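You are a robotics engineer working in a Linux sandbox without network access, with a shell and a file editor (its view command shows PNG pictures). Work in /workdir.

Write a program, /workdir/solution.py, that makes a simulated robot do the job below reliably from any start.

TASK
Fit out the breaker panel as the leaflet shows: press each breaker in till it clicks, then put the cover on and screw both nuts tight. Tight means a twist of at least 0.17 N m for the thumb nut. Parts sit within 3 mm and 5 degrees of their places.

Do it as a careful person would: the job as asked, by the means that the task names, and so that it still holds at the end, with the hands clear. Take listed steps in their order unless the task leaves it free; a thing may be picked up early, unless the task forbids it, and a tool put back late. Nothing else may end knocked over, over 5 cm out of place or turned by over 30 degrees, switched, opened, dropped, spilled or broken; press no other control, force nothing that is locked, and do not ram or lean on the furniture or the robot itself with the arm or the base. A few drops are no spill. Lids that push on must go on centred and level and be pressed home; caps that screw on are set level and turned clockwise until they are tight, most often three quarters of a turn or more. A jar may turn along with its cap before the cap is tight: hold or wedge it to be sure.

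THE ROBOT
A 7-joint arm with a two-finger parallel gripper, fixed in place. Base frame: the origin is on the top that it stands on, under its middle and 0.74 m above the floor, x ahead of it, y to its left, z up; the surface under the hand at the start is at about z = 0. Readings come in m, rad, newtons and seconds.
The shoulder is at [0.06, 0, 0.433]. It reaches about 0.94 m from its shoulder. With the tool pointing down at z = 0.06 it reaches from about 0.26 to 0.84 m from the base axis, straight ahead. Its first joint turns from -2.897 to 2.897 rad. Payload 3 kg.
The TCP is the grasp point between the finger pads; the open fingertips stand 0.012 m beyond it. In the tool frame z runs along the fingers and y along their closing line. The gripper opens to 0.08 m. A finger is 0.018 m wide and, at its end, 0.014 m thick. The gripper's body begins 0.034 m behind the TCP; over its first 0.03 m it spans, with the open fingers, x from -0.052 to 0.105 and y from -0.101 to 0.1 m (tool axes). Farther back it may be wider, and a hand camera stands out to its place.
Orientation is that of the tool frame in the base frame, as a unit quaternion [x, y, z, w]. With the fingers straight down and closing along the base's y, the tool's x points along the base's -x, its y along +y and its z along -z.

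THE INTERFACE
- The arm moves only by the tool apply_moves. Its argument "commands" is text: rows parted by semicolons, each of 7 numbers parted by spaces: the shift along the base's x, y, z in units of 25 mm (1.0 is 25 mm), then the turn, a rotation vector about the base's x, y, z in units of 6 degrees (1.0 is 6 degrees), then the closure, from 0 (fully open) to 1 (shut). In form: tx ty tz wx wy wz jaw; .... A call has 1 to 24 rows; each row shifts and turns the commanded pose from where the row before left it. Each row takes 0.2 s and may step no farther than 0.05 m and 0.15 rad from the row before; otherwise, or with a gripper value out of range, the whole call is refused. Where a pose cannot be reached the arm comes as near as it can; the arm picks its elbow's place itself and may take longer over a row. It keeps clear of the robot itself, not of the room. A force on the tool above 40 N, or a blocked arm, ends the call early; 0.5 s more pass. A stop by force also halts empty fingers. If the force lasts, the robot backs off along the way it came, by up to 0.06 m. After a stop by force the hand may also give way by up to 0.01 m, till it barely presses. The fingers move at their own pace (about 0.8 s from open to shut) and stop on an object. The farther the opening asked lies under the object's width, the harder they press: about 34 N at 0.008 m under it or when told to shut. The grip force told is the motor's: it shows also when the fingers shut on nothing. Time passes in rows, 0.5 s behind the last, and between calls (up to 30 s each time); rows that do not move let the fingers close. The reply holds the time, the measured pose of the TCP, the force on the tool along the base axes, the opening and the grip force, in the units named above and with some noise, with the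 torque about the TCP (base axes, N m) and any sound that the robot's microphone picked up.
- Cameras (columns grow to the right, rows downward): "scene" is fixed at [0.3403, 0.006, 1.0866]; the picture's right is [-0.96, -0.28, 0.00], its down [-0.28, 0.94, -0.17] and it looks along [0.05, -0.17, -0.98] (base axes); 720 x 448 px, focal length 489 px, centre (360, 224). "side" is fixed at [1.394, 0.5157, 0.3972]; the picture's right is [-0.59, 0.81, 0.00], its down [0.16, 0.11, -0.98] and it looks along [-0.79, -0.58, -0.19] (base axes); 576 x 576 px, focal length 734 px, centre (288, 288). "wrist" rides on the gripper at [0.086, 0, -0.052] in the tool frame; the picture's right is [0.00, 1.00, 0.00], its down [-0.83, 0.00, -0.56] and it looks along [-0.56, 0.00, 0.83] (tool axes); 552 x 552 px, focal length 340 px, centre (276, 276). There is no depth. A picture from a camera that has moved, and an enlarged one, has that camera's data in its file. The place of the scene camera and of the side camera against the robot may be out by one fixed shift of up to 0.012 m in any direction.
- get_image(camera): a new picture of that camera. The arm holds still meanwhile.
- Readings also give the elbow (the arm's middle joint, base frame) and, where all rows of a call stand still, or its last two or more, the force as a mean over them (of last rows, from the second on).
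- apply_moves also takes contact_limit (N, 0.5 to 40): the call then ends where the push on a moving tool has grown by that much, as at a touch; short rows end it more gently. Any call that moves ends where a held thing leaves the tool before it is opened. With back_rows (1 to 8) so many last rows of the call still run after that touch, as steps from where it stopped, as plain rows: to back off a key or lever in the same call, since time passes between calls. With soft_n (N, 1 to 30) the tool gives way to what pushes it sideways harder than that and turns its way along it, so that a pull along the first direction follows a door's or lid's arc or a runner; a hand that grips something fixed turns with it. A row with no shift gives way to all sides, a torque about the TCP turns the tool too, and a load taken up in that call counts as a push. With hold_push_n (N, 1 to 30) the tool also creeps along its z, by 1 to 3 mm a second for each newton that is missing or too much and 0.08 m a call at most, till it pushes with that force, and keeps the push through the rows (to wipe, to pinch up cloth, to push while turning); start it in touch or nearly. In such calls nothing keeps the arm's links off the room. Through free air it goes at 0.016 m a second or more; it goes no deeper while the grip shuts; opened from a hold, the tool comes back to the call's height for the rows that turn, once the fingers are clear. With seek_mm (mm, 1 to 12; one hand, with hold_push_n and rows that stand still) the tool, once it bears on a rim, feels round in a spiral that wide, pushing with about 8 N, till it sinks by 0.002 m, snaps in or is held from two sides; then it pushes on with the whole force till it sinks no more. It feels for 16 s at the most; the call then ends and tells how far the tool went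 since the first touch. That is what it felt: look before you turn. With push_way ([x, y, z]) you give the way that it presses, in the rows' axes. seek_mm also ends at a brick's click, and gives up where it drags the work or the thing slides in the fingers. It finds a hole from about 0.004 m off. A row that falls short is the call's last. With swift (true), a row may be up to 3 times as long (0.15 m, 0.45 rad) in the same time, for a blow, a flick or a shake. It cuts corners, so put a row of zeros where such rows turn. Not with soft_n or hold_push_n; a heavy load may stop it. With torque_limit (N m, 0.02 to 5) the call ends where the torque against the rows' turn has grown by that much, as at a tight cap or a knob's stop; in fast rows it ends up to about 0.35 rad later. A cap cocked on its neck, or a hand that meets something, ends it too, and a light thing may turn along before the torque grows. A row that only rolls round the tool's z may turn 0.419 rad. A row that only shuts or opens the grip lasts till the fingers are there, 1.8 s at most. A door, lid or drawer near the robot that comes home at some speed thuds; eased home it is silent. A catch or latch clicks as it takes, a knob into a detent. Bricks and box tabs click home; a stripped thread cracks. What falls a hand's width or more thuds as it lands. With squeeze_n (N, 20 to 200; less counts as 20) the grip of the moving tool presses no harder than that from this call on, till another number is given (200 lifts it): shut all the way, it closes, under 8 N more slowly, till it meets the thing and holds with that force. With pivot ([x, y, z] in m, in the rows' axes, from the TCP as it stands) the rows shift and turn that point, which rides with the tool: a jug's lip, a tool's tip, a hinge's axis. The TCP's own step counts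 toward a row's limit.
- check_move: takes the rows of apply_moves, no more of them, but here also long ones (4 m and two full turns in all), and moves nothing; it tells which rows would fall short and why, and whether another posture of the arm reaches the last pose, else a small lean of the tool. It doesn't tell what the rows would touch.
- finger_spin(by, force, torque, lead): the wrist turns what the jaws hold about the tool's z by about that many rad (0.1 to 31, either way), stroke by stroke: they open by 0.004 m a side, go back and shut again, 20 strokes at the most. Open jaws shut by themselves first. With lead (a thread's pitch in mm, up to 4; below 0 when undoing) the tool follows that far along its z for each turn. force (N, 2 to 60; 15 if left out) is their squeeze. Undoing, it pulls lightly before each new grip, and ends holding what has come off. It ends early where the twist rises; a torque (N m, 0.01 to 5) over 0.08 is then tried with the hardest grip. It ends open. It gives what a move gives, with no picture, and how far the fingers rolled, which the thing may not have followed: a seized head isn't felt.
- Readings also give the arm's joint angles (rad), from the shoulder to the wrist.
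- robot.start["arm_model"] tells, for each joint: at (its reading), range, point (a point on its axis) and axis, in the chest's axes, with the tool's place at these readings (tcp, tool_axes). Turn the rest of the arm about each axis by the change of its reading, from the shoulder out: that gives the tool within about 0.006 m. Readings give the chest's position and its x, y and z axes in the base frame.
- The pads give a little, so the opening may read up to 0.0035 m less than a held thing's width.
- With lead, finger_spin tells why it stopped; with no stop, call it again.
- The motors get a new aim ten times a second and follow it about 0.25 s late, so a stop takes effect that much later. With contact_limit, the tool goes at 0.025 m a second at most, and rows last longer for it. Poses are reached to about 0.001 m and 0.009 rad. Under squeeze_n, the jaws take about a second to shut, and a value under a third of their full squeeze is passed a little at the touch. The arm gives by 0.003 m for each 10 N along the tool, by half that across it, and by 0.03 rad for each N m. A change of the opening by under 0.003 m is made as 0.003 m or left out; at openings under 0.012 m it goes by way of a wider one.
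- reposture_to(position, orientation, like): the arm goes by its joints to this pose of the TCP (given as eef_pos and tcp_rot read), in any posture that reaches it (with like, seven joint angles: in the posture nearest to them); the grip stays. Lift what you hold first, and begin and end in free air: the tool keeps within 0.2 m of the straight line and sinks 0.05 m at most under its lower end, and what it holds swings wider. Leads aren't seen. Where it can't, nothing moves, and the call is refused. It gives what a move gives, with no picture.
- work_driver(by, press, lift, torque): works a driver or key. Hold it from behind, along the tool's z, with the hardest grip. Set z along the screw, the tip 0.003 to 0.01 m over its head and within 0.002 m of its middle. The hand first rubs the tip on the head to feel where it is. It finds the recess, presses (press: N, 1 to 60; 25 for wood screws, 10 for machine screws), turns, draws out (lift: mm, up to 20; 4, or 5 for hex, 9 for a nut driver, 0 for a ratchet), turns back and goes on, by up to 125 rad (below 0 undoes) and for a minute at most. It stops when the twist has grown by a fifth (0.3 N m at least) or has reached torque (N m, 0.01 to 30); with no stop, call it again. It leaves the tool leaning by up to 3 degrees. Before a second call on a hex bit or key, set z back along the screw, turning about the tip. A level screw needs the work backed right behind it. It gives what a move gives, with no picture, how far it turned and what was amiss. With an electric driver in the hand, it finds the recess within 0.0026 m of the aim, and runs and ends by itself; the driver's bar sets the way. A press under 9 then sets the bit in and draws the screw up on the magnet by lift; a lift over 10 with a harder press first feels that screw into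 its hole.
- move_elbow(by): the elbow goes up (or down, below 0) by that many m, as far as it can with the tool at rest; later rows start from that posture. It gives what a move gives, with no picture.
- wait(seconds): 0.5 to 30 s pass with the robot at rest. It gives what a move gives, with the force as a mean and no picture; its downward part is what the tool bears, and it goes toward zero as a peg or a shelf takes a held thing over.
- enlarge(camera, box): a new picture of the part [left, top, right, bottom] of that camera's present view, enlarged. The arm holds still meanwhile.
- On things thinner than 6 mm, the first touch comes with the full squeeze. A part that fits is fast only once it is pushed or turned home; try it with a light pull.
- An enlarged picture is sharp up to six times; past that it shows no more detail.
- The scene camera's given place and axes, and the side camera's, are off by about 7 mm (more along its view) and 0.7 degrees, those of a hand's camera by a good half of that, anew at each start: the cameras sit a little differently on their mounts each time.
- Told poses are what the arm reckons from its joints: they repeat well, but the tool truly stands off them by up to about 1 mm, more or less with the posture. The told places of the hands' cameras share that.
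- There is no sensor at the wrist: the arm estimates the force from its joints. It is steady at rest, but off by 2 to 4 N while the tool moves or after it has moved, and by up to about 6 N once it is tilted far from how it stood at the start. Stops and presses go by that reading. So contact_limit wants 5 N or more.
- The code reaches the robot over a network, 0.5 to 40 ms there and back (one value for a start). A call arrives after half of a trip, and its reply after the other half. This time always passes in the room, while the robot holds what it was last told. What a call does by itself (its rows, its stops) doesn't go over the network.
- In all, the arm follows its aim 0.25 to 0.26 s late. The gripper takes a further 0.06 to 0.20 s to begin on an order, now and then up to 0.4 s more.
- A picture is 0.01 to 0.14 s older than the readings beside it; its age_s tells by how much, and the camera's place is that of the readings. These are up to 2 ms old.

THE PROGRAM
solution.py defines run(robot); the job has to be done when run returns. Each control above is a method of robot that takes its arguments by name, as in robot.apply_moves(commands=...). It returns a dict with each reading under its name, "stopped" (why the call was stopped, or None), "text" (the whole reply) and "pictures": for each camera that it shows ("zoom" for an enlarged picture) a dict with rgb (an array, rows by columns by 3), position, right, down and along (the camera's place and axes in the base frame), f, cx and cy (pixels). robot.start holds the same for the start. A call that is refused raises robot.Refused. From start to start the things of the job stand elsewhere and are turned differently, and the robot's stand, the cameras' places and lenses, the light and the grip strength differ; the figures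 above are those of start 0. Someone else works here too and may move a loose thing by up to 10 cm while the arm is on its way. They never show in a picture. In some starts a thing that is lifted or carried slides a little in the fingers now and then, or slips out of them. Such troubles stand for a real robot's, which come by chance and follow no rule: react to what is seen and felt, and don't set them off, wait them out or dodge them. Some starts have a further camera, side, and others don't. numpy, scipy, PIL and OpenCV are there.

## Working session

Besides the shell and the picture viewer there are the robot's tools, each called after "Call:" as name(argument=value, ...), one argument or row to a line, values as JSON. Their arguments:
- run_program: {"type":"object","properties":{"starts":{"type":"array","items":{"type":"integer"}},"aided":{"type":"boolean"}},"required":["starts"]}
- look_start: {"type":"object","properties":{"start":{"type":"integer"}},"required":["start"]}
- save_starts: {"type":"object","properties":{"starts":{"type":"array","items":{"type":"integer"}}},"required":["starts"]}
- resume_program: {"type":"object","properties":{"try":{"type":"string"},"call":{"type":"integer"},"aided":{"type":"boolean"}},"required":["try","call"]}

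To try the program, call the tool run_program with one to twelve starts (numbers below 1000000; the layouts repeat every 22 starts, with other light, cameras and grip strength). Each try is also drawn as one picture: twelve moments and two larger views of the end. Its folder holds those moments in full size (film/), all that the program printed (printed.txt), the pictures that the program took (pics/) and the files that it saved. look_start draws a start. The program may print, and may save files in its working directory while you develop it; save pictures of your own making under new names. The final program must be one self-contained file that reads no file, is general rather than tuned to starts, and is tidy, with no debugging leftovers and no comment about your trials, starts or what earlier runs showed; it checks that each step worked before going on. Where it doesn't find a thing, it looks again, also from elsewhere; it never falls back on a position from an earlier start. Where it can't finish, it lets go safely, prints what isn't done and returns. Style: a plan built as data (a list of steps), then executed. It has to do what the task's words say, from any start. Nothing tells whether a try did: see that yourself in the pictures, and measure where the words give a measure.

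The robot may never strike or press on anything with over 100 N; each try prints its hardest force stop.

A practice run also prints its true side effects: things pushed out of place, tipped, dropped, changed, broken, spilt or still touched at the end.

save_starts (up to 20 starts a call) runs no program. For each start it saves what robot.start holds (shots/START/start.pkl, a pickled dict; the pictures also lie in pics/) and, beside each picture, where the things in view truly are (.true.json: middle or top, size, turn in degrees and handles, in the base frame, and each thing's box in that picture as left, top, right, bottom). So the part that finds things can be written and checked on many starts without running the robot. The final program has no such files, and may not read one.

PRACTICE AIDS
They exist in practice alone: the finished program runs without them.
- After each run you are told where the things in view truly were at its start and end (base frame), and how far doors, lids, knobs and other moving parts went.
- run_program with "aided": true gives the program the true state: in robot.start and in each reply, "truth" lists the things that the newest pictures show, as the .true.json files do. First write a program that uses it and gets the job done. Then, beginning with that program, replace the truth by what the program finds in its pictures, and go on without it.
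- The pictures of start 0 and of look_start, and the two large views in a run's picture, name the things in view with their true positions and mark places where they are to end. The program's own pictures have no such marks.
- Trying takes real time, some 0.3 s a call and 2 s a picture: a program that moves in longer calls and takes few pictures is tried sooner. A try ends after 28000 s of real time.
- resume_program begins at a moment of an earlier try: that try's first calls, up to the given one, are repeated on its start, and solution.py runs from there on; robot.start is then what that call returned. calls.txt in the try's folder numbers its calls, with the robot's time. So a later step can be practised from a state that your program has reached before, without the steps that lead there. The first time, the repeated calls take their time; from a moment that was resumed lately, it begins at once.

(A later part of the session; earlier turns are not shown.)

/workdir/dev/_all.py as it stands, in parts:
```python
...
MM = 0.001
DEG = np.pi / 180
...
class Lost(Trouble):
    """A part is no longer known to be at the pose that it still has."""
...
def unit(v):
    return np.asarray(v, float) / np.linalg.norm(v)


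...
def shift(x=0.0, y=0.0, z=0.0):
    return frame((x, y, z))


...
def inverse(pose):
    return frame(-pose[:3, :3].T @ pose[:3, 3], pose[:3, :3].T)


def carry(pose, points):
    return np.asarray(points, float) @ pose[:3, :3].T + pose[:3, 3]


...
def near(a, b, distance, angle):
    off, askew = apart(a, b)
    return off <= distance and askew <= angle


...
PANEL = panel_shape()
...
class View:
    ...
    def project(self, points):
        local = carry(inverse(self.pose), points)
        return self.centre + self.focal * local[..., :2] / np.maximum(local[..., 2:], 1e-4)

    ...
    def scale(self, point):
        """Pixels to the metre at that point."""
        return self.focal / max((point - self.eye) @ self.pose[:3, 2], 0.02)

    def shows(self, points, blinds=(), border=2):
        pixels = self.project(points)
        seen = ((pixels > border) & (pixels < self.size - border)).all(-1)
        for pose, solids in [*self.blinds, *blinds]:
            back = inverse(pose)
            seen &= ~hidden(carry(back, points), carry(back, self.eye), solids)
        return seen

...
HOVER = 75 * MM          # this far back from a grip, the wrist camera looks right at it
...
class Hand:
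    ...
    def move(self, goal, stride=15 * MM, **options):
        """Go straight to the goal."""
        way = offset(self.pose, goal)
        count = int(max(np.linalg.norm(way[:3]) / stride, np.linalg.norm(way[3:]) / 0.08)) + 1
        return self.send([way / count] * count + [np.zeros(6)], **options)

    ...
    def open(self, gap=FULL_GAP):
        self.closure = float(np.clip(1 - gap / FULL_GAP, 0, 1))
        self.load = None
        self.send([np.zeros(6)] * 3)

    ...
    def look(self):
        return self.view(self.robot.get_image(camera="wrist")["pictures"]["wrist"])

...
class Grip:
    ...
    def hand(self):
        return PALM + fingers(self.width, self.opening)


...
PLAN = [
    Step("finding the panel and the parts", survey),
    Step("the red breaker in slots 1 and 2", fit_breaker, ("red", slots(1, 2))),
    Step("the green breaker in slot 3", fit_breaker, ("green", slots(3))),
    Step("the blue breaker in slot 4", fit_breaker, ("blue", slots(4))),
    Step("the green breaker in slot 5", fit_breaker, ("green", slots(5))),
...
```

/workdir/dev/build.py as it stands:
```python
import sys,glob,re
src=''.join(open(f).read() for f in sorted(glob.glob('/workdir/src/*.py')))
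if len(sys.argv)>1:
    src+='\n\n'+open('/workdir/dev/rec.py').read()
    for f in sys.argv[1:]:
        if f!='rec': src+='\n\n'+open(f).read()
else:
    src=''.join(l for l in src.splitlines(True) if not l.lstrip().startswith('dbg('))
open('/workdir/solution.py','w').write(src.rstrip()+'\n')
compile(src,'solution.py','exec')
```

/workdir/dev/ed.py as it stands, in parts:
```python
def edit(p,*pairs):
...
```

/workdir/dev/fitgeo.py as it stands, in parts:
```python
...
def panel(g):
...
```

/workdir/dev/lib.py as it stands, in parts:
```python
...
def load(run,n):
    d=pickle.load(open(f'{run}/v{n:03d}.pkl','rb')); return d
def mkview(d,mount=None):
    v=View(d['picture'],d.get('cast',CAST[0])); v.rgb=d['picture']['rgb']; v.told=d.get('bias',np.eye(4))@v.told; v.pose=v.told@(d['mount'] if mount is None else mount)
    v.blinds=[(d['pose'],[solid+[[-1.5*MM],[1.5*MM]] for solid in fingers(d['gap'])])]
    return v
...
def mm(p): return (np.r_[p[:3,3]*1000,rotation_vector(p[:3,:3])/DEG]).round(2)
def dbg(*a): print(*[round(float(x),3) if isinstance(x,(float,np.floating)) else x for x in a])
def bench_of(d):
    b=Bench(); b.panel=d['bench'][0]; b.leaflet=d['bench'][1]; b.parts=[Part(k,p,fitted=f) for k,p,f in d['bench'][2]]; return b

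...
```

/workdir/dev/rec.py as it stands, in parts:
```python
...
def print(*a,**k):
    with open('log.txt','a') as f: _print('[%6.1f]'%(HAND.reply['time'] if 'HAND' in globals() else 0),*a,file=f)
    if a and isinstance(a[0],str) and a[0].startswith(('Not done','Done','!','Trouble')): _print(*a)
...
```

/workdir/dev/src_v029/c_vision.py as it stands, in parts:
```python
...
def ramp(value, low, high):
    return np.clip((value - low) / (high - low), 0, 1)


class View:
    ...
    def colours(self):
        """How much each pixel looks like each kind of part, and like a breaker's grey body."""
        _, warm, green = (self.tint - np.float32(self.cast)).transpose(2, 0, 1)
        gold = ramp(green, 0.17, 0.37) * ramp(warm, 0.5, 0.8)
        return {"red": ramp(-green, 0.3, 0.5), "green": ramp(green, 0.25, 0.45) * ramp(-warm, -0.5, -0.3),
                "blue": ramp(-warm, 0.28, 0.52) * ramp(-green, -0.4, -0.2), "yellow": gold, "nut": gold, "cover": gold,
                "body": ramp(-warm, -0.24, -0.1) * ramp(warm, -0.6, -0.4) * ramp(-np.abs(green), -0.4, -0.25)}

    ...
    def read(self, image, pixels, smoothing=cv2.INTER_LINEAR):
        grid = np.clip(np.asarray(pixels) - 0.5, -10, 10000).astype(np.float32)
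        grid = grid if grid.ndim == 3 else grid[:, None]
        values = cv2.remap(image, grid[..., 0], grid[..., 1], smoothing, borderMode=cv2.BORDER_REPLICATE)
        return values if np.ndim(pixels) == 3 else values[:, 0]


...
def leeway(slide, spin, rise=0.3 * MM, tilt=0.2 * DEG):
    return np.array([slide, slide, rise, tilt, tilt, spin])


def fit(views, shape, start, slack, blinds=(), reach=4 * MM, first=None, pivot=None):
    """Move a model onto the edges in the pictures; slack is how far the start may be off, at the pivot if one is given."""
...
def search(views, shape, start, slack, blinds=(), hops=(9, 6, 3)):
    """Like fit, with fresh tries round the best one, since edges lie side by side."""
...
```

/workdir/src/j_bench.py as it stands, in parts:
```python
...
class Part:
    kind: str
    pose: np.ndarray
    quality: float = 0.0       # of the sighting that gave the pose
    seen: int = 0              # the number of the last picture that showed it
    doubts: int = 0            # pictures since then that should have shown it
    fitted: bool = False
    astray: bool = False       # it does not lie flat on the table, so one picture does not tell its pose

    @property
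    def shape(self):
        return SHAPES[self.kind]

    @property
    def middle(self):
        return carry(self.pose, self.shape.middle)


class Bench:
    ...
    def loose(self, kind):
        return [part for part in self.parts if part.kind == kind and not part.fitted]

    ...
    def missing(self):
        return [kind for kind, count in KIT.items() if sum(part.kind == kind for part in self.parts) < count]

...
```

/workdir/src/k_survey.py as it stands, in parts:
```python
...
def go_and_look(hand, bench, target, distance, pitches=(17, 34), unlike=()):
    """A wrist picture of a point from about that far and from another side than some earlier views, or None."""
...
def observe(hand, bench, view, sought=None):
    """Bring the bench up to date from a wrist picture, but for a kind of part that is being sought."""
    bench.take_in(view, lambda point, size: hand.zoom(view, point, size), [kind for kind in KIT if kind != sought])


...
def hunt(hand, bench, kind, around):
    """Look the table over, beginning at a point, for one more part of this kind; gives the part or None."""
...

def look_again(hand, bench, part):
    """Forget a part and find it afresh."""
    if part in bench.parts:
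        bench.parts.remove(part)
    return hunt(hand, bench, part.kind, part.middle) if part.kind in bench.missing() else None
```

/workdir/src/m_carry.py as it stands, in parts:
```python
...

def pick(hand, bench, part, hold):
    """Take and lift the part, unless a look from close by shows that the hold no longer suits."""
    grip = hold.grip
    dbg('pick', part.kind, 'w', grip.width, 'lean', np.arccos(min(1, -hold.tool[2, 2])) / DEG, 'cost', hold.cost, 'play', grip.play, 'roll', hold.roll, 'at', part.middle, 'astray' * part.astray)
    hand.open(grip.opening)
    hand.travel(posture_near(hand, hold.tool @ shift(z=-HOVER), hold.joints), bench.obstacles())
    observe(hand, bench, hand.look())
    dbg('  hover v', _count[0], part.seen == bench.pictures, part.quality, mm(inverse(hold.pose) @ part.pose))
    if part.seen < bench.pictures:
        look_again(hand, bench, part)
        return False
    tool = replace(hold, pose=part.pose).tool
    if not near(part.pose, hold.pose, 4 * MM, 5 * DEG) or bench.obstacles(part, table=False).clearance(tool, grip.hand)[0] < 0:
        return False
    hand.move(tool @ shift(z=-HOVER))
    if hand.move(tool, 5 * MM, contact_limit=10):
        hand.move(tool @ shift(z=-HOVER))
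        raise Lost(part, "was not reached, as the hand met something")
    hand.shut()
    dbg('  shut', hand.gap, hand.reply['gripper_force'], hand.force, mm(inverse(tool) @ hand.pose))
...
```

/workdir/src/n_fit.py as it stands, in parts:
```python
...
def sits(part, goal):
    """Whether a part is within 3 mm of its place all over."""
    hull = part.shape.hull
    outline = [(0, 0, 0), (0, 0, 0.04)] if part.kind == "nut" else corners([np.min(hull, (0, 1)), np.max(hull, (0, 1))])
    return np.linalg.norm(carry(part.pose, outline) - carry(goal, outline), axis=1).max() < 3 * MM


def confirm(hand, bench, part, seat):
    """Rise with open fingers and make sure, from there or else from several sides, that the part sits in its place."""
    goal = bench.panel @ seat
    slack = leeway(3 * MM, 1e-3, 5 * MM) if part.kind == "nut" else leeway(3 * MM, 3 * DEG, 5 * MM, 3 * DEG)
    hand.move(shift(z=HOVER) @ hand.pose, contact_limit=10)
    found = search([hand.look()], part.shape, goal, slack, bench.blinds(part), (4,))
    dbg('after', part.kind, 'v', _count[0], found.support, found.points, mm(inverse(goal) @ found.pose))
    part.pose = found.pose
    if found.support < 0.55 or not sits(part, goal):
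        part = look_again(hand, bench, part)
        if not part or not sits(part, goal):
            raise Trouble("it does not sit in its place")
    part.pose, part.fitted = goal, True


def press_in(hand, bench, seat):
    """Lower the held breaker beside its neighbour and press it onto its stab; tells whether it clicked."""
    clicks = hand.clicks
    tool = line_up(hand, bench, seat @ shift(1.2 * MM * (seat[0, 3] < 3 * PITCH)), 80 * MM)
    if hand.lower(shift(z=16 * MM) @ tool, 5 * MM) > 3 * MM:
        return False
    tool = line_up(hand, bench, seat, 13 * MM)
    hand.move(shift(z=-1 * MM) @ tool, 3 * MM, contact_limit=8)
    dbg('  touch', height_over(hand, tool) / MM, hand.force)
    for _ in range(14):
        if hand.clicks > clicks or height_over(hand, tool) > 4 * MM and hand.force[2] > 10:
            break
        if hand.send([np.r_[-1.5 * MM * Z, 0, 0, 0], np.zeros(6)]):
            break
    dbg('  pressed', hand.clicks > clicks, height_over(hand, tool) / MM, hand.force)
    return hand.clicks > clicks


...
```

```bash
cd /workdir; cp -r src dev/src_v033; cat > /tmp/e.py <<'E'
exec(open('/workdir/dev/ed.py').read())
edit('c_vision.py',
("""        _, warm, green = (self.tint - np.float32(self.cast)).transpose(2, 0, 1)
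        gold = ramp(green, 0.17, 0.37) * ramp(warm, 0.5, 0.8)
""","""        light, warm, green = (self.tint - np.float32(self.cast)).transpose(2, 0, 1)
        gold = ramp(green, 0.17, 0.37) * ramp(warm, 0.5, 0.8)
        bounce = 0.17 * ramp(-light, -4.3, -3.8)      # a face in the shade takes on the table's colour
"""),
(""""body": ramp(-warm, -0.24, -0.1)""",""""body": ramp(bounce - warm, -0.24, -0.1)"""))
edit('j_bench.py',
("""    astray: bool = False       # it does not lie flat on the table, so one picture does not tell its pose
""","""    astray: bool = False       # it does not lie flat on the table, so one picture does not tell its pose
    rechecked: bool = False    # it was sought afresh just now, and found where it was believed to be
"""))
edit('k_survey.py',
(("def look_again(",None),'''def look_again(hand, bench, part):
    """Forget a part and find it afresh."""
    if part in bench.parts:
        bench.parts.remove(part)
    found = hunt(hand, bench, part.kind, part.middle) if part.kind in bench.missing() else None
    if found:
        found.rechecked = near(found.pose, part.pose, 4 * MM, np.pi if part.kind == "nut" else 4 * DEG)
    return found


'''))
edit('m_carry.py',
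("""    observe(hand, bench, hand.look())
    dbg('  hover v', _count[0], part.seen == bench.pictures, part.quality, mm(inverse(hold.pose) @ part.pose))
    if part.seen < bench.pictures:
        look_again(hand, bench, part)
        return False
""","""    if not still_there(hand, bench, part):
        look_again(hand, bench, part)
        return False
    dbg('  hover v', _count[0], part.seen == bench.pictures, part.quality, mm(inverse(hold.pose) @ part.pose))
"""),
("def pick(hand",'''def still_there(hand, bench, part):
    """Whether a picture from here shows the part; its edges alone will do if it has just been rechecked."""
    view, rechecked = hand.look(), part.rechecked
    part.rechecked = False
    if rechecked and fit([view], part.shape, part.pose, leeway(2 * MM, 1 * DEG, 1 * MM), bench.blinds(part), 2 * MM).support > 0.4:
        return True
    observe(hand, bench, view)
    dbg('  hover v', _count[0], False) if part.seen < bench.pictures else None
    return part.seen == bench.pictures


def pick(hand'''))
edit('n_fit.py',
(("def confirm(","def press_in("),'''def seen_seated(views, bench, part, goal):
    """Whether the pictures show the part in its place."""
    blinds, spin = bench.blinds(part), 1e-3 if part.kind == "nut" else 3 * DEG
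    slack = leeway(3 * MM, spin, 5 * MM, spin)
    free, exact = search(views, part.shape, goal, slack, blinds, (4,)), fit(views, part.shape, goal, slack / 6, blinds, 2 * MM)
    dbg('after', part.kind, 'v', _count[0], free.support, free.points, mm(inverse(goal) @ free.pose), 'exact', exact.support, mm(inverse(goal) @ exact.pose))
    found = exact if exact.support > free.support - 0.08 else free
    return found.support > 0.5 and sits(replace(part, pose=found.pose), goal)


def confirm(hand, bench, part, seat):
    """Rise with open fingers and make sure, from there or else from several sides, that the part sits in its place."""
    part.pose = goal = bench.panel @ seat
    hand.move(shift(z=HOVER) @ hand.pose, contact_limit=10)
    views = [hand.look()]
    while not seen_seated(views, bench, part, goal):
        view = len(views) < 3 and go_and_look(hand, bench, part.middle, 0.3 if part.kind == "cover" else 0.2, unlike=views)
        if not view:
            raise Lost(part, "is not seen to sit in its place")
        views.append(view)
    part.fitted = True


'''))
E
python3 /tmp/e.py; python3 dev/t_21.py
cat > dev/t_conf.py <<'E'
exec(open('dev/lib.py').read())
import re
_count=[0]
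SE={s.details[0]:0 for s in PLAN[1:7]}
for run in sorted(glob.glob('runs/033_*')+glob.glob('runs/029_*')):
    L=open(run+'/log.txt').read(); print(run)
    for kind,n in re.findall(r'after (\w+) v (\d+)',L):
        d=load(run,int(n)); v=mkview(d); b=bench_of(d); _count[0]=int(n)
        seats=[b.panel@s.details[-1] for s in PLAN[1:]]
        c=[p for p in b.loose(kind)]+[p for p in b.parts if p.kind==kind=='nut']
        part,goal=min(((p,g) for p in c for g,s in zip(seats,PLAN[1:]) if kind in s.name),key=lambda e:np.linalg.norm(e[0].pose[:3,3]-e[1][:3,3])+np.linalg.norm(e[1][:2,3]-d['pose'][:2,3]))
        if not seen_seated([v],b,part,goal): print('   NOT')
E
python3 dev/t_conf.py > /tmp/conf.txt; grep -c after /tmp/conf.txt; grep -B1 NOT /tmp/conf.txt; cut -c1-150 /tmp/conf.txt | head -50
```

```text
123 [('blue', array([0.535, 0.119, 0.051])), ('blue', array([0.827, 0.351, 0.037]))]
(array([0.92]), array([1.]), array([2843.425])) 0.7052035 [(array([276.407, 336.053]), np.int32(2610))]
[[ 3.505 -0.819 -0.138]
 [ 4.684 -0.676 -0.126]
 [ 4.898 -0.261 -0.075]]
[[ 3.318 -0.271 -0.096]
 [ 3.395  0.224  0.025]
 [ 3.961  0.254  0.078]]
128 [('blue', array([0.535, 0.119, 0.051])), ('blue', array([0.827, 0.35 , 0.037]))]
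(array([0.948]), array([1.]), array([2846.561])) 0.6797386 [(array([277.156, 359.444]), np.int32(2574))]
[[ 3.512 -0.765 -0.143]
 [ 4.725 -0.651 -0.132]
 [ 4.905 -0.336 -0.073]]
[[ 3.303 -0.198 -0.084]
 [ 3.408  0.206  0.001]
 [ 4.011  0.246  0.072]]
125 [('blue', array([0.535, 0.119, 0.051]))]
126 [('blue', array([0.535, 0.119, 0.051]))]
[0.    0.087 0.016]
90
runs/029_start0
after red v 29 0.925 307 [ 0.16 -0.09  0.16  0.02  0.05 -0.13] exact 0.928 [ 0.11 -0.08  0.1   0.03  0.07 -0.1 ]
after green v 34 0.809 257 [ 0.21 -0.08  0.28 -0.04 -0.09 -0.13] exact 0.836 [ 0.07 -0.05  0.17 -0.02 -0.   -0.1 ]
after blue v 48 0.867 259 [ 0.06 -0.1   0.46 -0.01  0.09 -0.29] exact 0.839 [ 0.03 -0.09  0.3  -0.01  0.01 -0.2 ]
after green v 58 0.906 255 [-0.07 -0.09  0.51  0.02  0.16 -0.46] exact 0.856 [-0.02 -0.11  0.36 -0.01  0.   -0.29]
after yellow v 70 0.813 307 [ 0.05 -0.08  0.58  0.07  0.15  0.14] exact 0.782 [ 0.05 -0.06  0.47  0.09  0.07  0.09]
after blue v 83 0.946 222 [-0.08  0.    0.31  0.13  0.17  0.11] exact 0.9 [-0.03 -0.02  0.2   0.1   0.02  0.09]
after cover v 88 0.991 439 [-0.44  0.83  0.38  0.18 -0.08  0.18] exact 0.994 [-0.36  0.81  0.41  0.15 -0.07  0.19]
after nut v 96 0.958 48 [ 0.43 -0.28  0.27  0.    0.    0.  ] exact 0.979 [ 0.3  -0.04 -0.11  0.    0.    0.  ]
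after nut v 104 0.938 48 [ 0.15 -0.07  0.46  0.    0.    0.  ] exact 0.958 [ 0.11  0.07  0.18  0.    0.   -0.  ]
runs/029_start11
after red v 41 0.88 288 [-0.05 -0.05  0.24  0.06  0.1   0.31] exact 0.848 [-0.02 -0.03  0.19  0.07  0.02  0.22]
after green v 51 0.863 244 [-0.15 -0.03 -0.09  0.1   0.15 -0.19] exact 0.857 [-0.03 -0.07 -0.07  0.05  0.03 -0.09]
after blue v 76 0.87 242 [-0.46 -0.13 -0.33  0.06  0.45 -0.4 ] exact 0.847 [-0.06 -0.17 -0.22  0.    0.07 -0.21]
runs/029_start12
runs/029_start14
after red v 28 0.845 300 [-0.06 -0.2   0.5   0.04  0.18 -0.13] exact 0.811 [-0.   -0.18  0.42  0.06  0.05 -0.11]
after green v 37 0.842 252 [-0.01 -0.13 -0.12  0.03  0.11  0.01] exact 0.841 [ 0.04 -0.1  -0.12  0.06  0.05  0.  ]
after blue v 42 0.745 252 [ 0.32 -0.16 -0.08  0.01 -0.19 -0.3 ] exact 0.791 [ 0.12 -0.15 -0.09  0.    0.04 -0.19]
after green v 52 0.816 248 [-0.23 -0.52 -0.2  -0.05 -0.13 -0.1 ] exact 0.815 [-0.15 -0.34 -0.06  0.13 -0.1  -0.11]
after yellow v 65 0.874 298 [-0.55 -0.37  0.18  0.02  0.32  0.06] exact 0.785 [-0.23 -0.27  0.24  0.11 -0.03  0.02]
after blue v 78 0.886 214 [-0.35 -0.22 -0.09  0.22 -0.02 -0.31] exact 0.887 [-0.19 -0.26  0.05  0.16 -0.1  -0.19]
after cover v 83 0.97 524 [ 0.11  0.85  0.33  0.12 -0.14  0.08] exact 0.97 [ 0.09  0.84  0.33  0.12 -0.13  0.09]
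after nut v 96 0.917 48 [ 0.7  -0.23  0.86  0.    0.   -0.  ] exact 0.917 [ 0.23  0.1  -0.03  0.    0.   -0.  ]
after nut v 109 0.925 49 [ 0.49 -0.33  0.71  0.    0.   -0.  ] exact 0.93 [ 0.17  0.02 -0.01  0.    0.   -0.  ]
runs/029_start8
after red v 30 0.907 300 [ 0.09 -0.32  0.4  -0.02  0.27 -0.12] exact 0.845 [ 0.11 -0.24  0.3   0.07  0.15 -0.12]
after green v 39 0.74 251 [ 0.27 -0.12 -0.08  0.   -0.11 -0.15] exact 0.809 [ 0.14 -0.1  -0.09  0.02  0.04 -0.1 ]
after blue v 52 0.797 251 [ 0.13 -0.26 -0.14 -0.04 -0.12 -0.27] exact 0.816 [ 0.06 -0.2  -0.1   0.02  0.   -0.19]
after green v 65 0.77 249 [ 0.   -0.25 -0.04  0.02 -0.12 -0.11] exact 0.818 [-0.03 -0.19 -0.    0.07 -0.04 -0.09]
after yellow v 74 0.83 297 [ 0.07 -0.17  0.25 -0.03  0.18  0.11] exact 0.779 [ 0.08 -0.09  0.17  0.04  0.1   0.05]
after blue v 87 0.898 212 [ 0.07 -0.19 -0.12 -0.01 -0.04 -0.09] exact 0.917 [ 0.04 -0.13 -0.09  0.04  0.02 -0.08]
after cover v 92 0.984 350 [-0.11 -0.9   0.13  0.02 -0.1  -0.02] exact 0.983 [-0.09 -0.87  0.11  0.   -0.09 -0.04]
after nut v 101 0.914 48 [ 0.38 -0.09  0.11  0.    0.   -0.  ] exact 0.935 [ 0.3  -0.02  0.1   0.    0.   -0.  ]
after nut v 114 0.917 48 [ 0.39  0.08 -0.82 -0.   -0.   -0.  ] exact 0.896 [ 0.02 -0.08 -0.16  0.   -0.    0.  ]
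runs/029_start9
after red v 34 0.872 305 [-0.24 -0.31  0.73  0.1   0.22 -0.23] exact 0.844 [-0.13 -0.27  0.63  0.14  0.02 -0.18]
after green v 44 0.781 251 [-0.05 -0.42 -0.01  0.03 -0.21 -0.32] exact 0.814 [-0.08 -0.33  0.07  0.11 -0.08 -0.22]
after blue v 57 0.858 252 [-0.33 -0.15  0.04 -0.05  0.   -0.17] exact 0.851 [-0.2  -0.11  0.11 -0.01 -0.09 -0.13]
after green v 70 0.781 252 [-0.37 -0.43 -0.04 -0.03 -0.1  -0.29] exact 0.784 [-0.21 -0.3   0.11  0.09 -0.15 -0.21]
after yellow v 80 0.819 297 [-0.38 -0.28  0.03 -0.11  0.11 -0.02] exact 0.782 [-0.2  -0.16  0.09  0.02 -0.06 -0.05]
after blue v 93 0.906 213 [-0.21  0.01 -0.09  0.06 -0.1  -0.01] exact 0.91 [-0.13 -0.02  0.02  0.03 -0.09  0.01]
after cover v 98 0.968 388 [-0.95  0.24  0.33  0.32 -0.13  0.01] exact 0.975 [-0.73  0.2   0.09  0.14 -0.05 -0.03]
after nut v 107 0.979 48 [-0.16 -0.31  0.42  0.    0.    0.  ] exact 0.979 [-0.2  -0.23  0.26  0.   -0.    0.  ]
after nut v 115 0.893 48 [-0.08  0.19 -0.53  0.   -0.    0.  ] exact 0.892 [-0.11 -0.02 -0.15  0.   -0.   -0.  ]
runs/033_start11
after red v 33 0.895 287 [-0.24  0.06  0.44 -0.01  0.26 -0.13] exact 0.884 [-0.1   0.05  0.38 -0.03  0.04 -0.09]
after green v 56 0.887 245 [-0.45 -0.08  0.15 -0.05  0.24 -0.15] exact 0.845 [-0.19 -0.05  0.16 -0.02 -0.04 -0.09]
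after blue v 65 0.843 245 [-0.24  0.06  0.08 -0.02 -0.02  0.34] exact 0.815 [-0.15  0.08  0.12  0.01 -0.09  0.21]
after green v 74 0.874 246 [-0.35  0.49 -0.42  0.03 -0.08 -0.1 ] exact 0.868 [-0.18  0.29 -0.15 -0.14 -0.07  0.01]
```

```bash
cd /workdir; python3 dev/build.py rec
```

```text
(no output)
```

Call:
run_program(
  starts=[21,15,17,18,6,10],
  aided=true,
)

```text
start 21: the program ran to its end; ended at 1235 s after 595 calls; force stops 0; side effects: none; picture: runs/034_start21/film.png
truly, at the start (base frame, m): panel cover middle [0.328, -0.025, 0.03], turned 123.0 degrees; red double breaker middle [0.537, 0.404, 0.025], turned 49.0 degrees; green breaker middle [0.352, 0.316, 0.012], turned 81.0 degrees; blue breaker middle [0.654, 0.342, 0.012], turned 109.0 degrees; green breaker middle [0.773, 0.21, 0.012], turned 114.0 degrees; yellow double breaker middle [0.395, 0.203, 0.025], turned -119.0 degrees; blue breaker middle [0.827, 0.351, 0.037], turned 128.0 degrees; thumb nut middle [0.672, 0.191, 0.007], turned 66.0 degrees; thumb nut middle [0.449, 0.289, 0.007], turned -21.0 degrees; panel leaflet middle [0.626, -0.102, 0.133], turned -131.0 degrees; cover rest middle [0.328, -0.025, 0.009], turned -147.0 degrees
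truly, at the end (base frame, m): panel cover middle [0.526, 0.109, 0.079], turned -135.0 degrees; red double breaker middle [0.581, 0.163, 0.051], turned -135.0 degrees; green breaker middle [0.554, 0.137, 0.051], turned -135.0 degrees; blue breaker middle [0.464, 0.047, 0.051], turned -135.0 degrees; green breaker middle [0.518, 0.101, 0.051], turned -135.0 degrees; yellow double breaker middle [0.491, 0.074, 0.051], turned -135.0 degrees; blue breaker middle [0.536, 0.119, 0.051], turned -136.0 degrees; thumb nut middle [0.535, 0.031, 0.076], turned 0.0 degrees; thumb nut middle [0.54, 0.209, 0.076], turned -46.0 degrees; panel leaflet middle [0.626, -0.102, 0.133], turned -131.0 degrees; cover rest middle [0.328, -0.026, 0.009], turned -147.0 degrees; blue knob middle [0.283, -0.233, 0.019], turned 45.0 degrees; blue cartridge middle [0.219, -0.17, 0.027], turned -65.0 degrees; bonnet nut middle [0.159, -0.11, 0.006], turned 45.0 degrees
Done: the panel is fitted out.

start 15: the program ran to its end; ended at 1442 s after 724 calls; force stops 0; side effects: none; picture: runs/034_start15/film.png
truly, at the start (base frame, m): panel cover middle [0.1, -0.266, 0.03], turned 95.0 degrees; red double breaker middle [0.683, -0.302, 0.025], turned -66.0 degrees; green breaker middle [0.557, -0.254, 0.012], turned -128.0 degrees; blue breaker middle [0.361, -0.417, 0.012], turned 41.0 degrees; green breaker middle [0.574, -0.393, 0.012], turned -21.0 degrees; yellow double breaker middle [0.577, -0.114, 0.025], turned -34.0 degrees; blue breaker middle [0.46, -0.098, 0.012], turned 123.0 degrees; thumb nut middle [0.247, -0.087, 0.007], turned 157.0 degrees; thumb nut middle [0.352, -0.166, 0.007], turned 150.0 degrees; panel leaflet middle [0.37, -0.564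, 0.133], turned 180.0 degrees; cover rest middle [0.1, -0.266, 0.009], turned -175.0 degrees; blue knob middle [-0.065, -0.365, 0.019], turned 0.0 degrees; blue cartridge middle [-0.065, -0.275, 0.027], turned -110.0 degrees
truly, at the end (base frame, m): panel cover middle [0.35, -0.295, 0.079], turned 180.0 degrees; red double breaker middle [0.426, -0.295, 0.051], turned 180.0 degrees; green breaker middle [0.388, -0.295, 0.051], turned 180.0 degrees; blue breaker middle [0.261, -0.295, 0.051], turned 180.0 degrees; green breaker middle [0.337, -0.295, 0.051], turned 180.0 degrees; yellow double breaker middle [0.299, -0.295, 0.051], turned -180.0 degrees; blue breaker middle [0.363, -0.295, 0.051], turned -180.0 degrees; thumb nut middle [0.3, -0.356, 0.076], turned 114.0 degrees; thumb nut middle [0.43, -0.234, 0.076], turned 147.0 degrees; panel leaflet middle [0.37, -0.564, 0.133], turned 180.0 degrees; cover rest middle [0.1, -0.266, 0.009], turned -175.0 degrees; blue knob middle [-0.065, -0.365, 0.019], turned 0.0 degrees; blue cartridge middle [-0.065, -0.275, 0.027], turned -110.0 degrees; bonnet nut middle [-0.065, -0.19, 0.006], turned 0.0 degrees
Trouble with the green breaker in slot 3: the green part has fallen.
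Trouble with the green breaker in slot 5: the green part has fallen.
Trouble with the front nut: the nut part is not between the fingers.
Done: the panel is fitted out.

start 17: the program ran to its end; ended at 1260 s after 610 calls; force stops 0; side effects: none; picture: runs/034_start17/film.png
truly, at the start (base frame, m): panel cover middle [0.329, 0.046, 0.03], turned 122.0 degrees; red double breaker middle [0.78, 0.199, 0.025], turned 178.0 degrees; green breaker middle [0.69, 0.469, 0.012], turned 14.0 degrees; blue breaker middle [0.508, 0.469, 0.012], turned -88.0 degrees; green breaker middle [0.59, 0.396, 0.012], turned 62.0 degrees; yellow double breaker middle [0.752, 0.378, 0.025], turned -156.0 degrees; blue breaker middle [0.589, 0.583, 0.012], turned 161.0 degrees; thumb nut middle [0.49, 0.305, 0.007], turned -155.0 degrees; thumb nut middle [0.405, 0.212, 0.007], turned 93.0 degrees
truly, at the end (base frame, m): panel cover middle [0.526, 0.18, 0.079], turned -135.0 degrees; red double breaker middle [0.581, 0.234, 0.051], turned -135.0 degrees; green breaker middle [0.518, 0.171, 0.051], turned -135.0 degrees; blue breaker middle [0.536, 0.189, 0.051], turned -135.0 degrees; green breaker middle [0.554, 0.207, 0.051], turned -135.0 degrees; yellow double breaker middle [0.491, 0.144, 0.051], turned -135.0 degrees; blue breaker middle [0.464, 0.117, 0.051], turned -135.0 degrees; thumb nut middle [0.54, 0.28, 0.076], turned 73.0 degrees; thumb nut middle [0.535, 0.102, 0.076], turned 54.0 degrees; panel leaflet middle [0.625, -0.076, 0.133], turned -140.0 degrees; cover rest middle [0.328, 0.047, 0.009], turned -148.0 degrees; blue knob middle [0.283, -0.163, 0.019], turned 45.0 degrees; blue cartridge middle [0.219, -0.099, 0.027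], turned -65.0 degrees; bonnet nut middle [0.159, -0.039, 0.006], turned 45.0 degrees
Done: the panel is fitted out.

start 18: the program ran to its end; ended at 1221 s after 591 calls; force stops 0; side effects: none; picture: runs/034_start18/film.png
truly, at the start (base frame, m): panel cover middle [0.02, -0.321, 0.03], turned 95.0 degrees; red double breaker middle [0.551, -0.238, 0.025], turned -57.0 degrees; green breaker middle [0.518, -0.142, 0.012], turned -155.0 degrees; blue breaker middle [0.545, -0.421, 0.012], turned -127.0 degrees; green breaker middle [0.334, -0.005, 0.012], turned 29.0 degrees; yellow double breaker middle [0.436, -0.224, 0.025], turned 130.0 degrees; blue breaker middle [0.332, -0.172, 0.037], turned -73.0 degrees; thumb nut middle [0.407, -0.367, 0.007], turned 11.0 degrees; thumb nut middle [0.261, -0.122, 0.007], turned 174.0 degrees
truly, at the end (base frame, m): panel cover middle [0.25, -0.295, 0.079], turned 180.0 degrees; red double breaker middle [0.326, -0.295, 0.051], turned -180.0 degrees; green breaker middle [0.288, -0.295, 0.051], turned 180.0 degrees; blue breaker middle [0.161, -0.295, 0.051], turned 180.0 degrees; green breaker middle [0.237, -0.295, 0.051], turned 180.0 degrees; yellow double breaker middle [0.199, -0.295, 0.051], turned -180.0 degrees; blue breaker middle [0.263, -0.295, 0.051], turned -180.0 degrees; thumb nut middle [0.2, -0.356, 0.076], turned -98.0 degrees; thumb nut middle [0.33, -0.234, 0.076], turned -78.0 degrees; panel leaflet middle [0.27, -0.564, 0.133], turned 180.0 degrees; cover rest middle [0.02, -0.321, 0.009], turned -175.0 degrees; blue knob middle [-0.165, -0.365, 0.019], turned 0.0 degrees; blue cartridge middle [-0.165, -0.275, 0.027], turned -110.0 degrees; bonnet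 nut middle [-0.165, -0.19, 0.006], turned 0.0 degrees
Done: the panel is fitted out.

start 6: the program ran to its end; ended at 1597 s after 798 calls; force stops 0; side effects: none; picture: runs/034_start6/film.png
truly, at the start (base frame, m): panel cover middle [0.321, 0.024, 0.03], turned 112.0 degrees; red double breaker middle [0.73, 0.313, 0.025], turned 61.0 degrees; green breaker middle [0.852, 0.23, 0.012], turned -74.0 degrees; blue breaker middle [0.66, 0.208, 0.037], turned 169.0 degrees; green breaker middle [0.64, 0.385, 0.012], turned 178.0 degrees; yellow double breaker middle [0.721, 0.16, 0.025], turned 135.0 degrees; blue breaker middle [0.446, 0.362, 0.012], turned -117.0 degrees; thumb nut middle [0.393, 0.275, 0.007], turned 19.0 degrees; thumb nut middle [0.409, 0.2, 0.007], turned 7.0 degrees; cover rest middle [0.321, 0.024, 0.009], turned -158.0 degrees; panel leaflet middle [0.731, -0.066, 0.133], turned -135.0 degrees
truly, at the end (base frame, m): panel cover middle [0.528, 0.11, 0.079], turned -135.0 degrees; red double breaker middle [0.581, 0.163, 0.051], turned -135.0 degrees; green breaker middle [0.518, 0.101, 0.051], turned -135.0 degrees; blue breaker middle [0.536, 0.118, 0.051], turned -135.0 degrees; green breaker middle [0.554, 0.136, 0.051], turned -135.0 degrees; yellow double breaker middle [0.491, 0.074, 0.051], turned -135.0 degrees; blue breaker middle [0.464, 0.047, 0.051], turned -135.0 degrees; thumb nut middle [0.535, 0.031, 0.076], turned -39.0 degrees; thumb nut middle [0.54, 0.209, 0.076], turned 16.0 degrees; panel leaflet middle [0.731, -0.066, 0.133], turned -135.0 degrees; cover rest middle [0.321, 0.024, 0.009], turned -158.0 degrees; blue knob middle [0.283, -0.233, 0.019], turned 45.0 degrees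; blue cartridge middle [0.219, -0.17, 0.027], turned -65.0 degrees; bonnet nut middle [0.159, -0.11, 0.006], turned 45.0 degrees
Trouble with the red breaker in slots 1 and 2: the red part has fallen.
Trouble with the green breaker in slot 5: the green part has fallen.
Trouble with the yellow breaker in slots 6 and 7: the yellow part has fallen.
Trouble with the blue breaker in slot 8: the blue part has fallen.
Trouble with the blue breaker in slot 8: the blue part has fallen.
Trouble with the blue breaker in slot 8: the blue part has fallen.
Trouble with the blue breaker in slot 8: the blue part has fallen.
Trouble with the back nut: the nut part has fallen.
Done: the panel is fitted out.

start 10: the program ran to its end; ended at 1119 s after 540 calls; force stops 0; side effects: none; picture: runs/034_start10/film.png
truly, at the start (base frame, m): panel cover middle [0.299, -0.055, 0.03], turned 132.0 degrees; red double breaker middle [0.69, 0.399, 0.025], turned 161.0 degrees; green breaker middle [0.484, 0.401, 0.012], turned -175.0 degrees; blue breaker middle [0.777, 0.271, 0.012], turned -166.0 degrees; green breaker middle [0.6, 0.457, 0.012], turned 147.0 degrees; yellow double breaker middle [0.343, 0.154, 0.025], turned 98.0 degrees; blue breaker middle [0.705, 0.194, 0.012], turned -108.0 degrees; thumb nut middle [0.54, 0.329, 0.007], turned 119.0 degrees; thumb nut middle [0.507, -0.073, 0.007], turned -104.0 degrees
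truly, at the end (base frame, m): panel cover middle [0.527, 0.11, 0.079], turned -135.0 degrees; red double breaker middle [0.581, 0.163, 0.051], turned -135.0 degrees; green breaker middle [0.554, 0.136, 0.051], turned -135.0 degrees; blue breaker middle [0.536, 0.118, 0.051], turned -135.0 degrees; green breaker middle [0.518, 0.101, 0.051], turned -135.0 degrees; yellow double breaker middle [0.491, 0.074, 0.051], turned -135.0 degrees; blue breaker middle [0.464, 0.047, 0.051], turned -135.0 degrees; thumb nut middle [0.54, 0.209, 0.076], turned 93.0 degrees; thumb nut middle [0.535, 0.031, 0.076], turned -112.0 degrees; panel leaflet middle [0.719, -0.052, 0.133], turned -134.0 degrees; cover rest middle [0.299, -0.054, 0.009], turned -138.0 degrees; blue knob middle [0.283, -0.233, 0.019], turned 45.0 degrees; blue cartridge middle [0.219, -0.17, 0.027], turned -65.0 degrees; bonnet nut middle [0.159, -0.11, 0.006], turned 45.0 degrees
Done: the panel is fitted out.
```

```bash
cd /workdir; python3 dev/sumlog.py 034 170; cat dev/t_leaf.py | head -40
```

```text
== 034_start6 27 picks
[ 166.8]    [reposture_to t=168.0] stopped: the held thing left the tool; the commanded pose is now the measured one STOPPED [0.0, -0.4, -0.3]
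[ 169.2] Trouble with the red breaker in slots 1 and 2: the red part has fallen.
[ 313.2]   slid? 0.313 0.893 [ 0.44  0.1   5.1  -0.16 -0.57  0.04]
[ 313.2]   in hand v 46 0.893 299 [ 0.44  0.1   5.1  -0.16 -0.57  0.04] gap 0.043 [ 0.8 -1.3 -0.4]
[ 471.9]    [apply_moves t=473.4] stopped in row 5: the held thing left the tool; the commanded pose is now the measured one STOPPED [0.1, 0.3, -1.0]
[ 474.5] Trouble with the green breaker in slot 5: the green part has fallen.
[ 529.6]   slid? 0.35 0.792 [-0.11  0.02  6.5   0.04  0.03 -0.03]
[ 529.6]   in hand v 69 0.792 298 [-0.11  0.02  6.5   0.04  0.03 -0.03] gap 0.043 [ 3.8 -0.3 -1.7]
[ 646.7]    [apply_moves t=648.2] stopped in row 5: the held thing left the tool; the commanded pose is now the measured one STOPPED [0.3, -0.6, -2.2]
[ 649.3] Trouble with the yellow breaker in slots 6 and 7: the yellow part has fallen.
[ 699.6]   slid? 0.225 0.773 [ 0.01 -0.03  6.12 -0.04  1.09  0.02]
[ 699.6]   in hand v 86 0.773 341 [ 0.01 -0.03  6.12 -0.04  1.09  0.02] gap 0.043 [ 0.3  1.  -3.3]
[ 705.2]   slid? 0.764 0.823 [ 0.15 -0.03 -0.06  0.01 -0.2  -0.03]
[ 748.0]    [reposture_to t=749.7] stopped: the held thing left the tool; the commanded pose is now the measured one STOPPED [0.8, 0.7, -0.8]
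[ 750.8] Trouble with the blue breaker in slot 8: the blue part has fallen.
[ 828.9]    [reposture_to t=830.0] stopped: the held thing left the tool; the commanded pose is now the measured one STOPPED [0.0, -0.2, -1.3]
[ 831.1] Trouble with the blue breaker in slot 8: the blue part has fallen.
[ 874.7]    [apply_moves t=876.4] stopped in row 5: the held thing left the tool; the commanded pose is now the measured one STOPPED [1.6, -2.0, -2.1]
[ 877.5] Trouble with the blue breaker in slot 8: the blue part has fallen.
[1003.8]    [reposture_to t=1005.0] stopped: the held thing left the tool; the commanded pose is now the measured one STOPPED [-0.6, -0.6, -0.7]
[1006.1] Trouble with the blue breaker in slot 8: the blue part has fallen.
[1053.6]   in hand v 127 0.596 304 [ 0.07 -0.01 -0.01 -0.01 -0.11 -0.  ] gap 0.043 [ 0.6 -0.8  0.7]
[1345.4]    [apply_moves t=1347.5] stopped in row 8: the held thing left the tool; the commanded pose is now the measured one STOPPED [2.1, -1.6, -0.9]
[1348.6] Trouble with the back nut: the nut part has fallen.
== 034_start10 16 picks
[ 476.9]   slid? 0.698 0.822 [-0.04  0.09 -0.55  0.2  -1.25 -0.15]
[ 629.6]   in hand v 78 0.533 302 [ 0.09  0.01 -0.04 -0.04 -0.07  0.01] gap 0.043 [-0.5  0.1 -1.1]
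[ 662.2]   in hand v 81 0.91 317 [ 1.68  0.11 -0.67  0.2  -0.3  -0.12] gap 0.012 [-0.5  0.3 -3.9]
[ 925.4]   nut touch 10.946 [ 0.7 -0.7 -0.2] [  0.09   0.59 -10.95  -0.04   0.    -0.01]
[ 931.8]   nut sought 6.046 [-0.2 -1.   0.7] [-0.06 -0.44 -6.05  0.19 -0.52  0.1 ]
== 034_start15 23 picks
[  87.0]   slid? 0.837 0.846 [ 2.86  0.1  -1.72  0.24 -0.7  -0.18]
[  87.0]   in hand v 20 0.846 256 [ 2.86  0.1  -1.72  0.24 -0.7  -0.18] gap 0.044 [-0.7 -0.8 -1.1]
[ 104.2]   in hand v 21 0.992 245 [-2.31 -0.3   2.15 -0.21  0.71 -0.27] gap 0.044 [ 5.  -0.3 -3.4]
[ 230.9]    [reposture_to t=232.1] stopped: the held thing left the tool; the commanded pose is now the measured one STOPPED [0.1, -0.9, 1.2]
[ 233.2] Trouble with the green breaker in slot 3: the green part has fallen.
[ 458.6]    [apply_moves t=460.5] stopped in row 8: the held thing left the tool; the commanded pose is now the measured one STOPPED [0.5, -0.9, -0.5]
[ 461.6] Trouble with the green breaker in slot 5: the green part has fallen.
[ 552.4]   in hand v 68 0.933 178 [ 1.86 -0.09 -1.5  -0.15 -0.41  0.19] gap 0.043 [-1.4 -2.3  0.7]
[ 559.0]   in hand v 69 1.0 176 [-1.64 -0.07  1.26  0.07  0.19  0.08] gap 0.043 [ 3.4 -0.8 -1.9]
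[ 584.3]   in hand v 72 0.61 289 [ 1.35 -0.12 -1.37 -0.03  0.16  0.05] gap 0.043 [-0.6 -1.  -0.2]
[ 679.4]   slid? 0.213 0.761 [ 0.16 -0.13  5.52 -0.22  0.08  0.07]
[ 679.4]   in hand v 82 0.761 319 [ 0.16 -0.13  5.52 -0.22  0.08  0.07] gap 0.043 [ 0.8 -0.5 -0.3]
[ 811.0]   in hand v 96 0.522 285 [-0.26 -0.06  0.39 -0.07 -0.02 -0.05] gap 0.043 [ 0.   0.1 -0.4]
[ 841.2]   slid? 0.777 0.941 [ 0.89  0.11 -0.3   0.11  0.06 -0.03]
[ 883.6] Trouble with the front nut: the nut part is not between the fingers.
[1243.4]   nut touch 10.192 [ 0.2 -0.3  1.9] [  0.58   0.12 -10.18  -0.1    0.05   0.02]
[1251.1]   nut sought 5.392 [-0.5  0.4  1.7] [-1.29  0.32 -5.43 -0.24 -0.03  0.13]
== 034_start17 19 picks
[ 138.0]   slid? 0.667 0.811 [ 0.29  0.01 -0.93  0.01 -0.79 -0.  ]
[ 289.6]   slid? 0.391 0.979 [-1.55 -0.08 -0.85 -0.11 -0.1  -0.05]
[ 380.4]   in hand v 47 0.95 327 [ 1.75 -0.04 -0.78 -0.12 -0.8  -0.11] gap 0.076 [ 0.7 -1.1 -2.2]
[ 415.0]   slid? 0.701 0.853 [ 1.83 -0.25 -1.94  0.56 -0.94  0.65]
[ 415.0]   in hand v 51 0.853 103 [ 1.83 -0.25 -1.94  0.56 -0.94  0.65] gap 0.044 [ 0.3 -0.9 -1. ]
[ 421.6]   in hand v 52 0.97 99 [-2.25  0.16  1.47 -0.53  0.64  0.03] gap 0.044 [-0.8 -2.5 -2.3]
[ 561.1]    [apply_moves t=562.8] heard: snap | stopped in row 6: the force on the tool changed by as much as was asked; the commanded pose now lies on the row's line, as
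[ 676.3]   in hand v 80 0.536 300 [ 0.01 -0.06 -0.03 -0.02 -0.15 -0.06] gap 0.043 [ 1.5 -1.8 -0.8]
[ 803.1]   nut touch 8.042 [-0.1 -0.7  0. ] [-0.4  -0.04 -8.05  0.24  0.1   0.38]
== 034_start18 16 picks
[ 142.8]    [apply_moves t=144.4] heard: snap | stopped in row 6: the force on the tool changed by as much as was asked; the commanded pose now lies on the row's line, as
[ 626.4]   in hand v 81 0.859 116 [-2.01  0.04  0.78  0.11 -1.1   0.05] gap 0.043 [ 0.6  0.7 -1.7]
[ 635.0]   slid? 0.836 0.985 [ 2.82  0.05 -2.36 -0.3  -1.58 -0.24]
[ 635.0]   in hand v 82 0.985 203 [ 2.82  0.05 -2.36 -0.3  -1.58 -0.24] gap 0.043 [-2.5  0.1 -1.3]
[ 686.5]   in hand v 87 0.617 314 [ 0.31  0.04 -0.16 -0.06 -0.28 -0.13] gap 0.043 [-0.5 -0.3 -1.3]
[ 764.8]   in hand v 95 0.985 65 [-1.79  0.14  0.26 -0.62 -0.07  0.  ] gap 0.024 [-0.4 -0.2  0.2]
== 034_start21 18 picks
[ 314.5]   slid? 0.773 0.86 [ 0.82 -0.47 -1.01  0.23 -0.53  0.31]
[ 634.2]   in hand v 77 0.849 187 [ 1.82 -0.04 -0.67  0.12 -0.11 -0.12] gap 0.043 [-1.4  0.1 -2.8]
[ 690.5]   in hand v 83 0.575 329 [ 0.08 -0.09 -0.03 -0.14 -0.16 -0.14] gap 0.043 [-0.8 -0.3 -1.5]
[ 692.5]    [apply_moves t=694.3] heard: snap | stopped in row 6: the force on the tool changed by as much as was asked; the commanded pose now lies on the row's line, as
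from lib import *
from PIL import Image
mount=twist(np.load('mount0.npy'))
def loadpic(f):
    d={k:np.array(v) for k,v in json.load(open(f+'.json')).items()}; d['rgb']=np.array(Image.open(f+'.png').convert('RGB')); return d
v=View(loadpic('/workdir/runs/004_start0/pics/004_wrist'),mount)
L=flat(0.382,-0.565,179*DEG)
for nm,u,z in (('TL',(49.5,107),0.264),('TR',(501.5,106),0.264),('BL~',(150,413),0.001),('BR~',(400,416),0.001)):
    print(nm,carry(inverse(L),v.on_level(u,z))*1000)
def rect_face(v,L,res=0.001):
    a=np.arange(-0.23,0.23,res); b=np.arange(0.345,-0.015,-res); A,B=np.meshgrid(a,b)
    P=np.dstack([A,-0.0935+B*np.sin(35*DEG),0.002+B*np.cos(35*DEG)])
    return v.read(v.rgb,v.project(carry(L,P)),cv2.INTER_CUBIC)
im=rect_face(v,L,0.0005); cv2.imwrite('/workdir/v/m.png',im[...,::-1])
tiles=[]
P=pickle.load(open('panels.pkl','rb'))
for s in range(22):
    d=start(s); T={t['name']:t for t in truth(s)}
    if s==8: pose=flat(0.777,-0.029,-134*DEG)
    elif 'panel leaflet' in T: pose=flat(*T['panel leaflet']['centre'][:2],T['panel leaflet']['yaw']*DEG)
    else: pose=P[s]@shift(0.02,0.26)
    t=rect_face(View(d['pictures']['scene']),pose,0.0013).astype(float); t=np.clip(t*150/np.percentile(t,70),0,255).astype(np.uint8); cv2.putText(t,str(s),(5,20),0,0.7,(255,0,0),2); tiles.append(t)
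tiles+=[tiles[0]*0]*3
cv2.imwrite('/workdir/v/m2.png',np.vstack([np.hstack(tiles[i*5:i*5+5]) for i in range(5)])[...,::-1])
```

View /workdir/runs/034_start6/film.png

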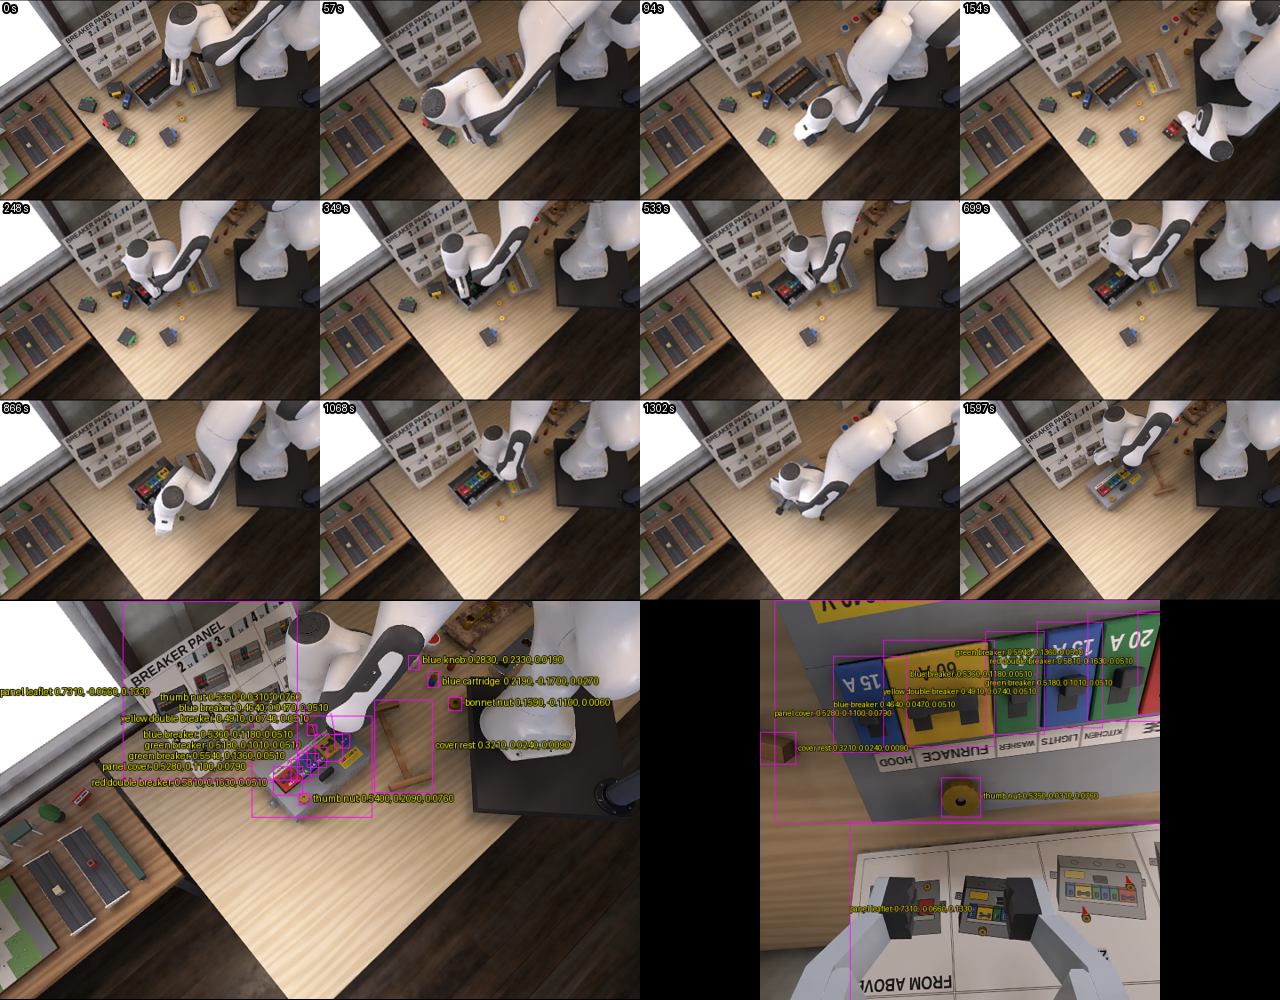

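```bash
cd /workdir; cat > dev/t_leaf2.py <<'E'
exec(open('dev/lib.py').read())
tiles=[]
for s in range(22):
    best=(-1,None)
    for run in sorted(glob.glob(f'runs/0[23]*_start{s}'))[::-1]:
        fs=sorted(glob.glob(run+'/v*.pkl'))
        if len(fs)<12: continue
        D=[pickle.load(open(f,'rb')) for f in fs[:200]]
        bs=[d for d in D if d.get('bench') and d['bench'][1] is not None]
        if not bs: continue
        L=bs[-1]['bench'][1]
        for d in D:
            v=mkview(d,bs[-1]['mount'])
            pts=carry(L,[(x,y,0) for x in np.linspace(-.2,.2,9) for y in (.02,.1,.2,.29)])
            sh=v.shows(pts,[(bs[-1]['bench'][0],PANEL.solids[:5])]).mean()
            sc=sh**3*v.scale(carry(L,(0,.15,0)))*abs(unit(v.eye-carry(L,(0,.15,0)))@L[:3,2])
            if sc>best[0]: best=(sc,v,L,run)
        break
    if best[1] is None: print(s,'none'); tiles.append(np.zeros((303,420,3),np.uint8)); continue
    sc,v,L,run=best
    A,B=np.meshgrid(np.arange(-210,210)*MM,np.arange(303,0,-1)*MM)
    t=v.read(v.rgb,v.project(carry(L,np.dstack([A,B,0*A]))),cv2.INTER_CUBIC).astype(float)
    t=np.clip(t*190/np.percentile(t,75),0,255).astype(np.uint8); cv2.putText(t,str(s),(380,25),0,0.7,(255,0,0),2); tiles.append(t); print(s,run,round(sc))
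tiles+=[tiles[0]*0]*2
for k in range(2): cv2.imwrite(f'v/leaf{k}.png',np.vstack([np.hstack(tiles[k*12+i*4:k*12+i*4+4]) for i in range(3)])[...,::-1])
E
python3 dev/t_leaf2.py
```

```text
0 runs/029_start0 158
1 runs/028_start1 197
2 runs/025_start2 138
3 runs/028_start3 175
4 runs/028_start4 118
5 runs/028_start5 153
6 runs/034_start6 154
7 runs/025_start7 144
8 runs/029_start8 100
9 runs/029_start9 137
10 runs/034_start10 218
11 runs/033_start11 163
12 runs/033_start12 175
13 runs/025_start13 177
14 runs/029_start14 168
15 runs/034_start15 167
16 runs/033_start16 182
17 runs/034_start17 109
18 runs/034_start18 253
19 runs/033_start19 176
20 runs/033_start20 161
21 runs/034_start21 143
```

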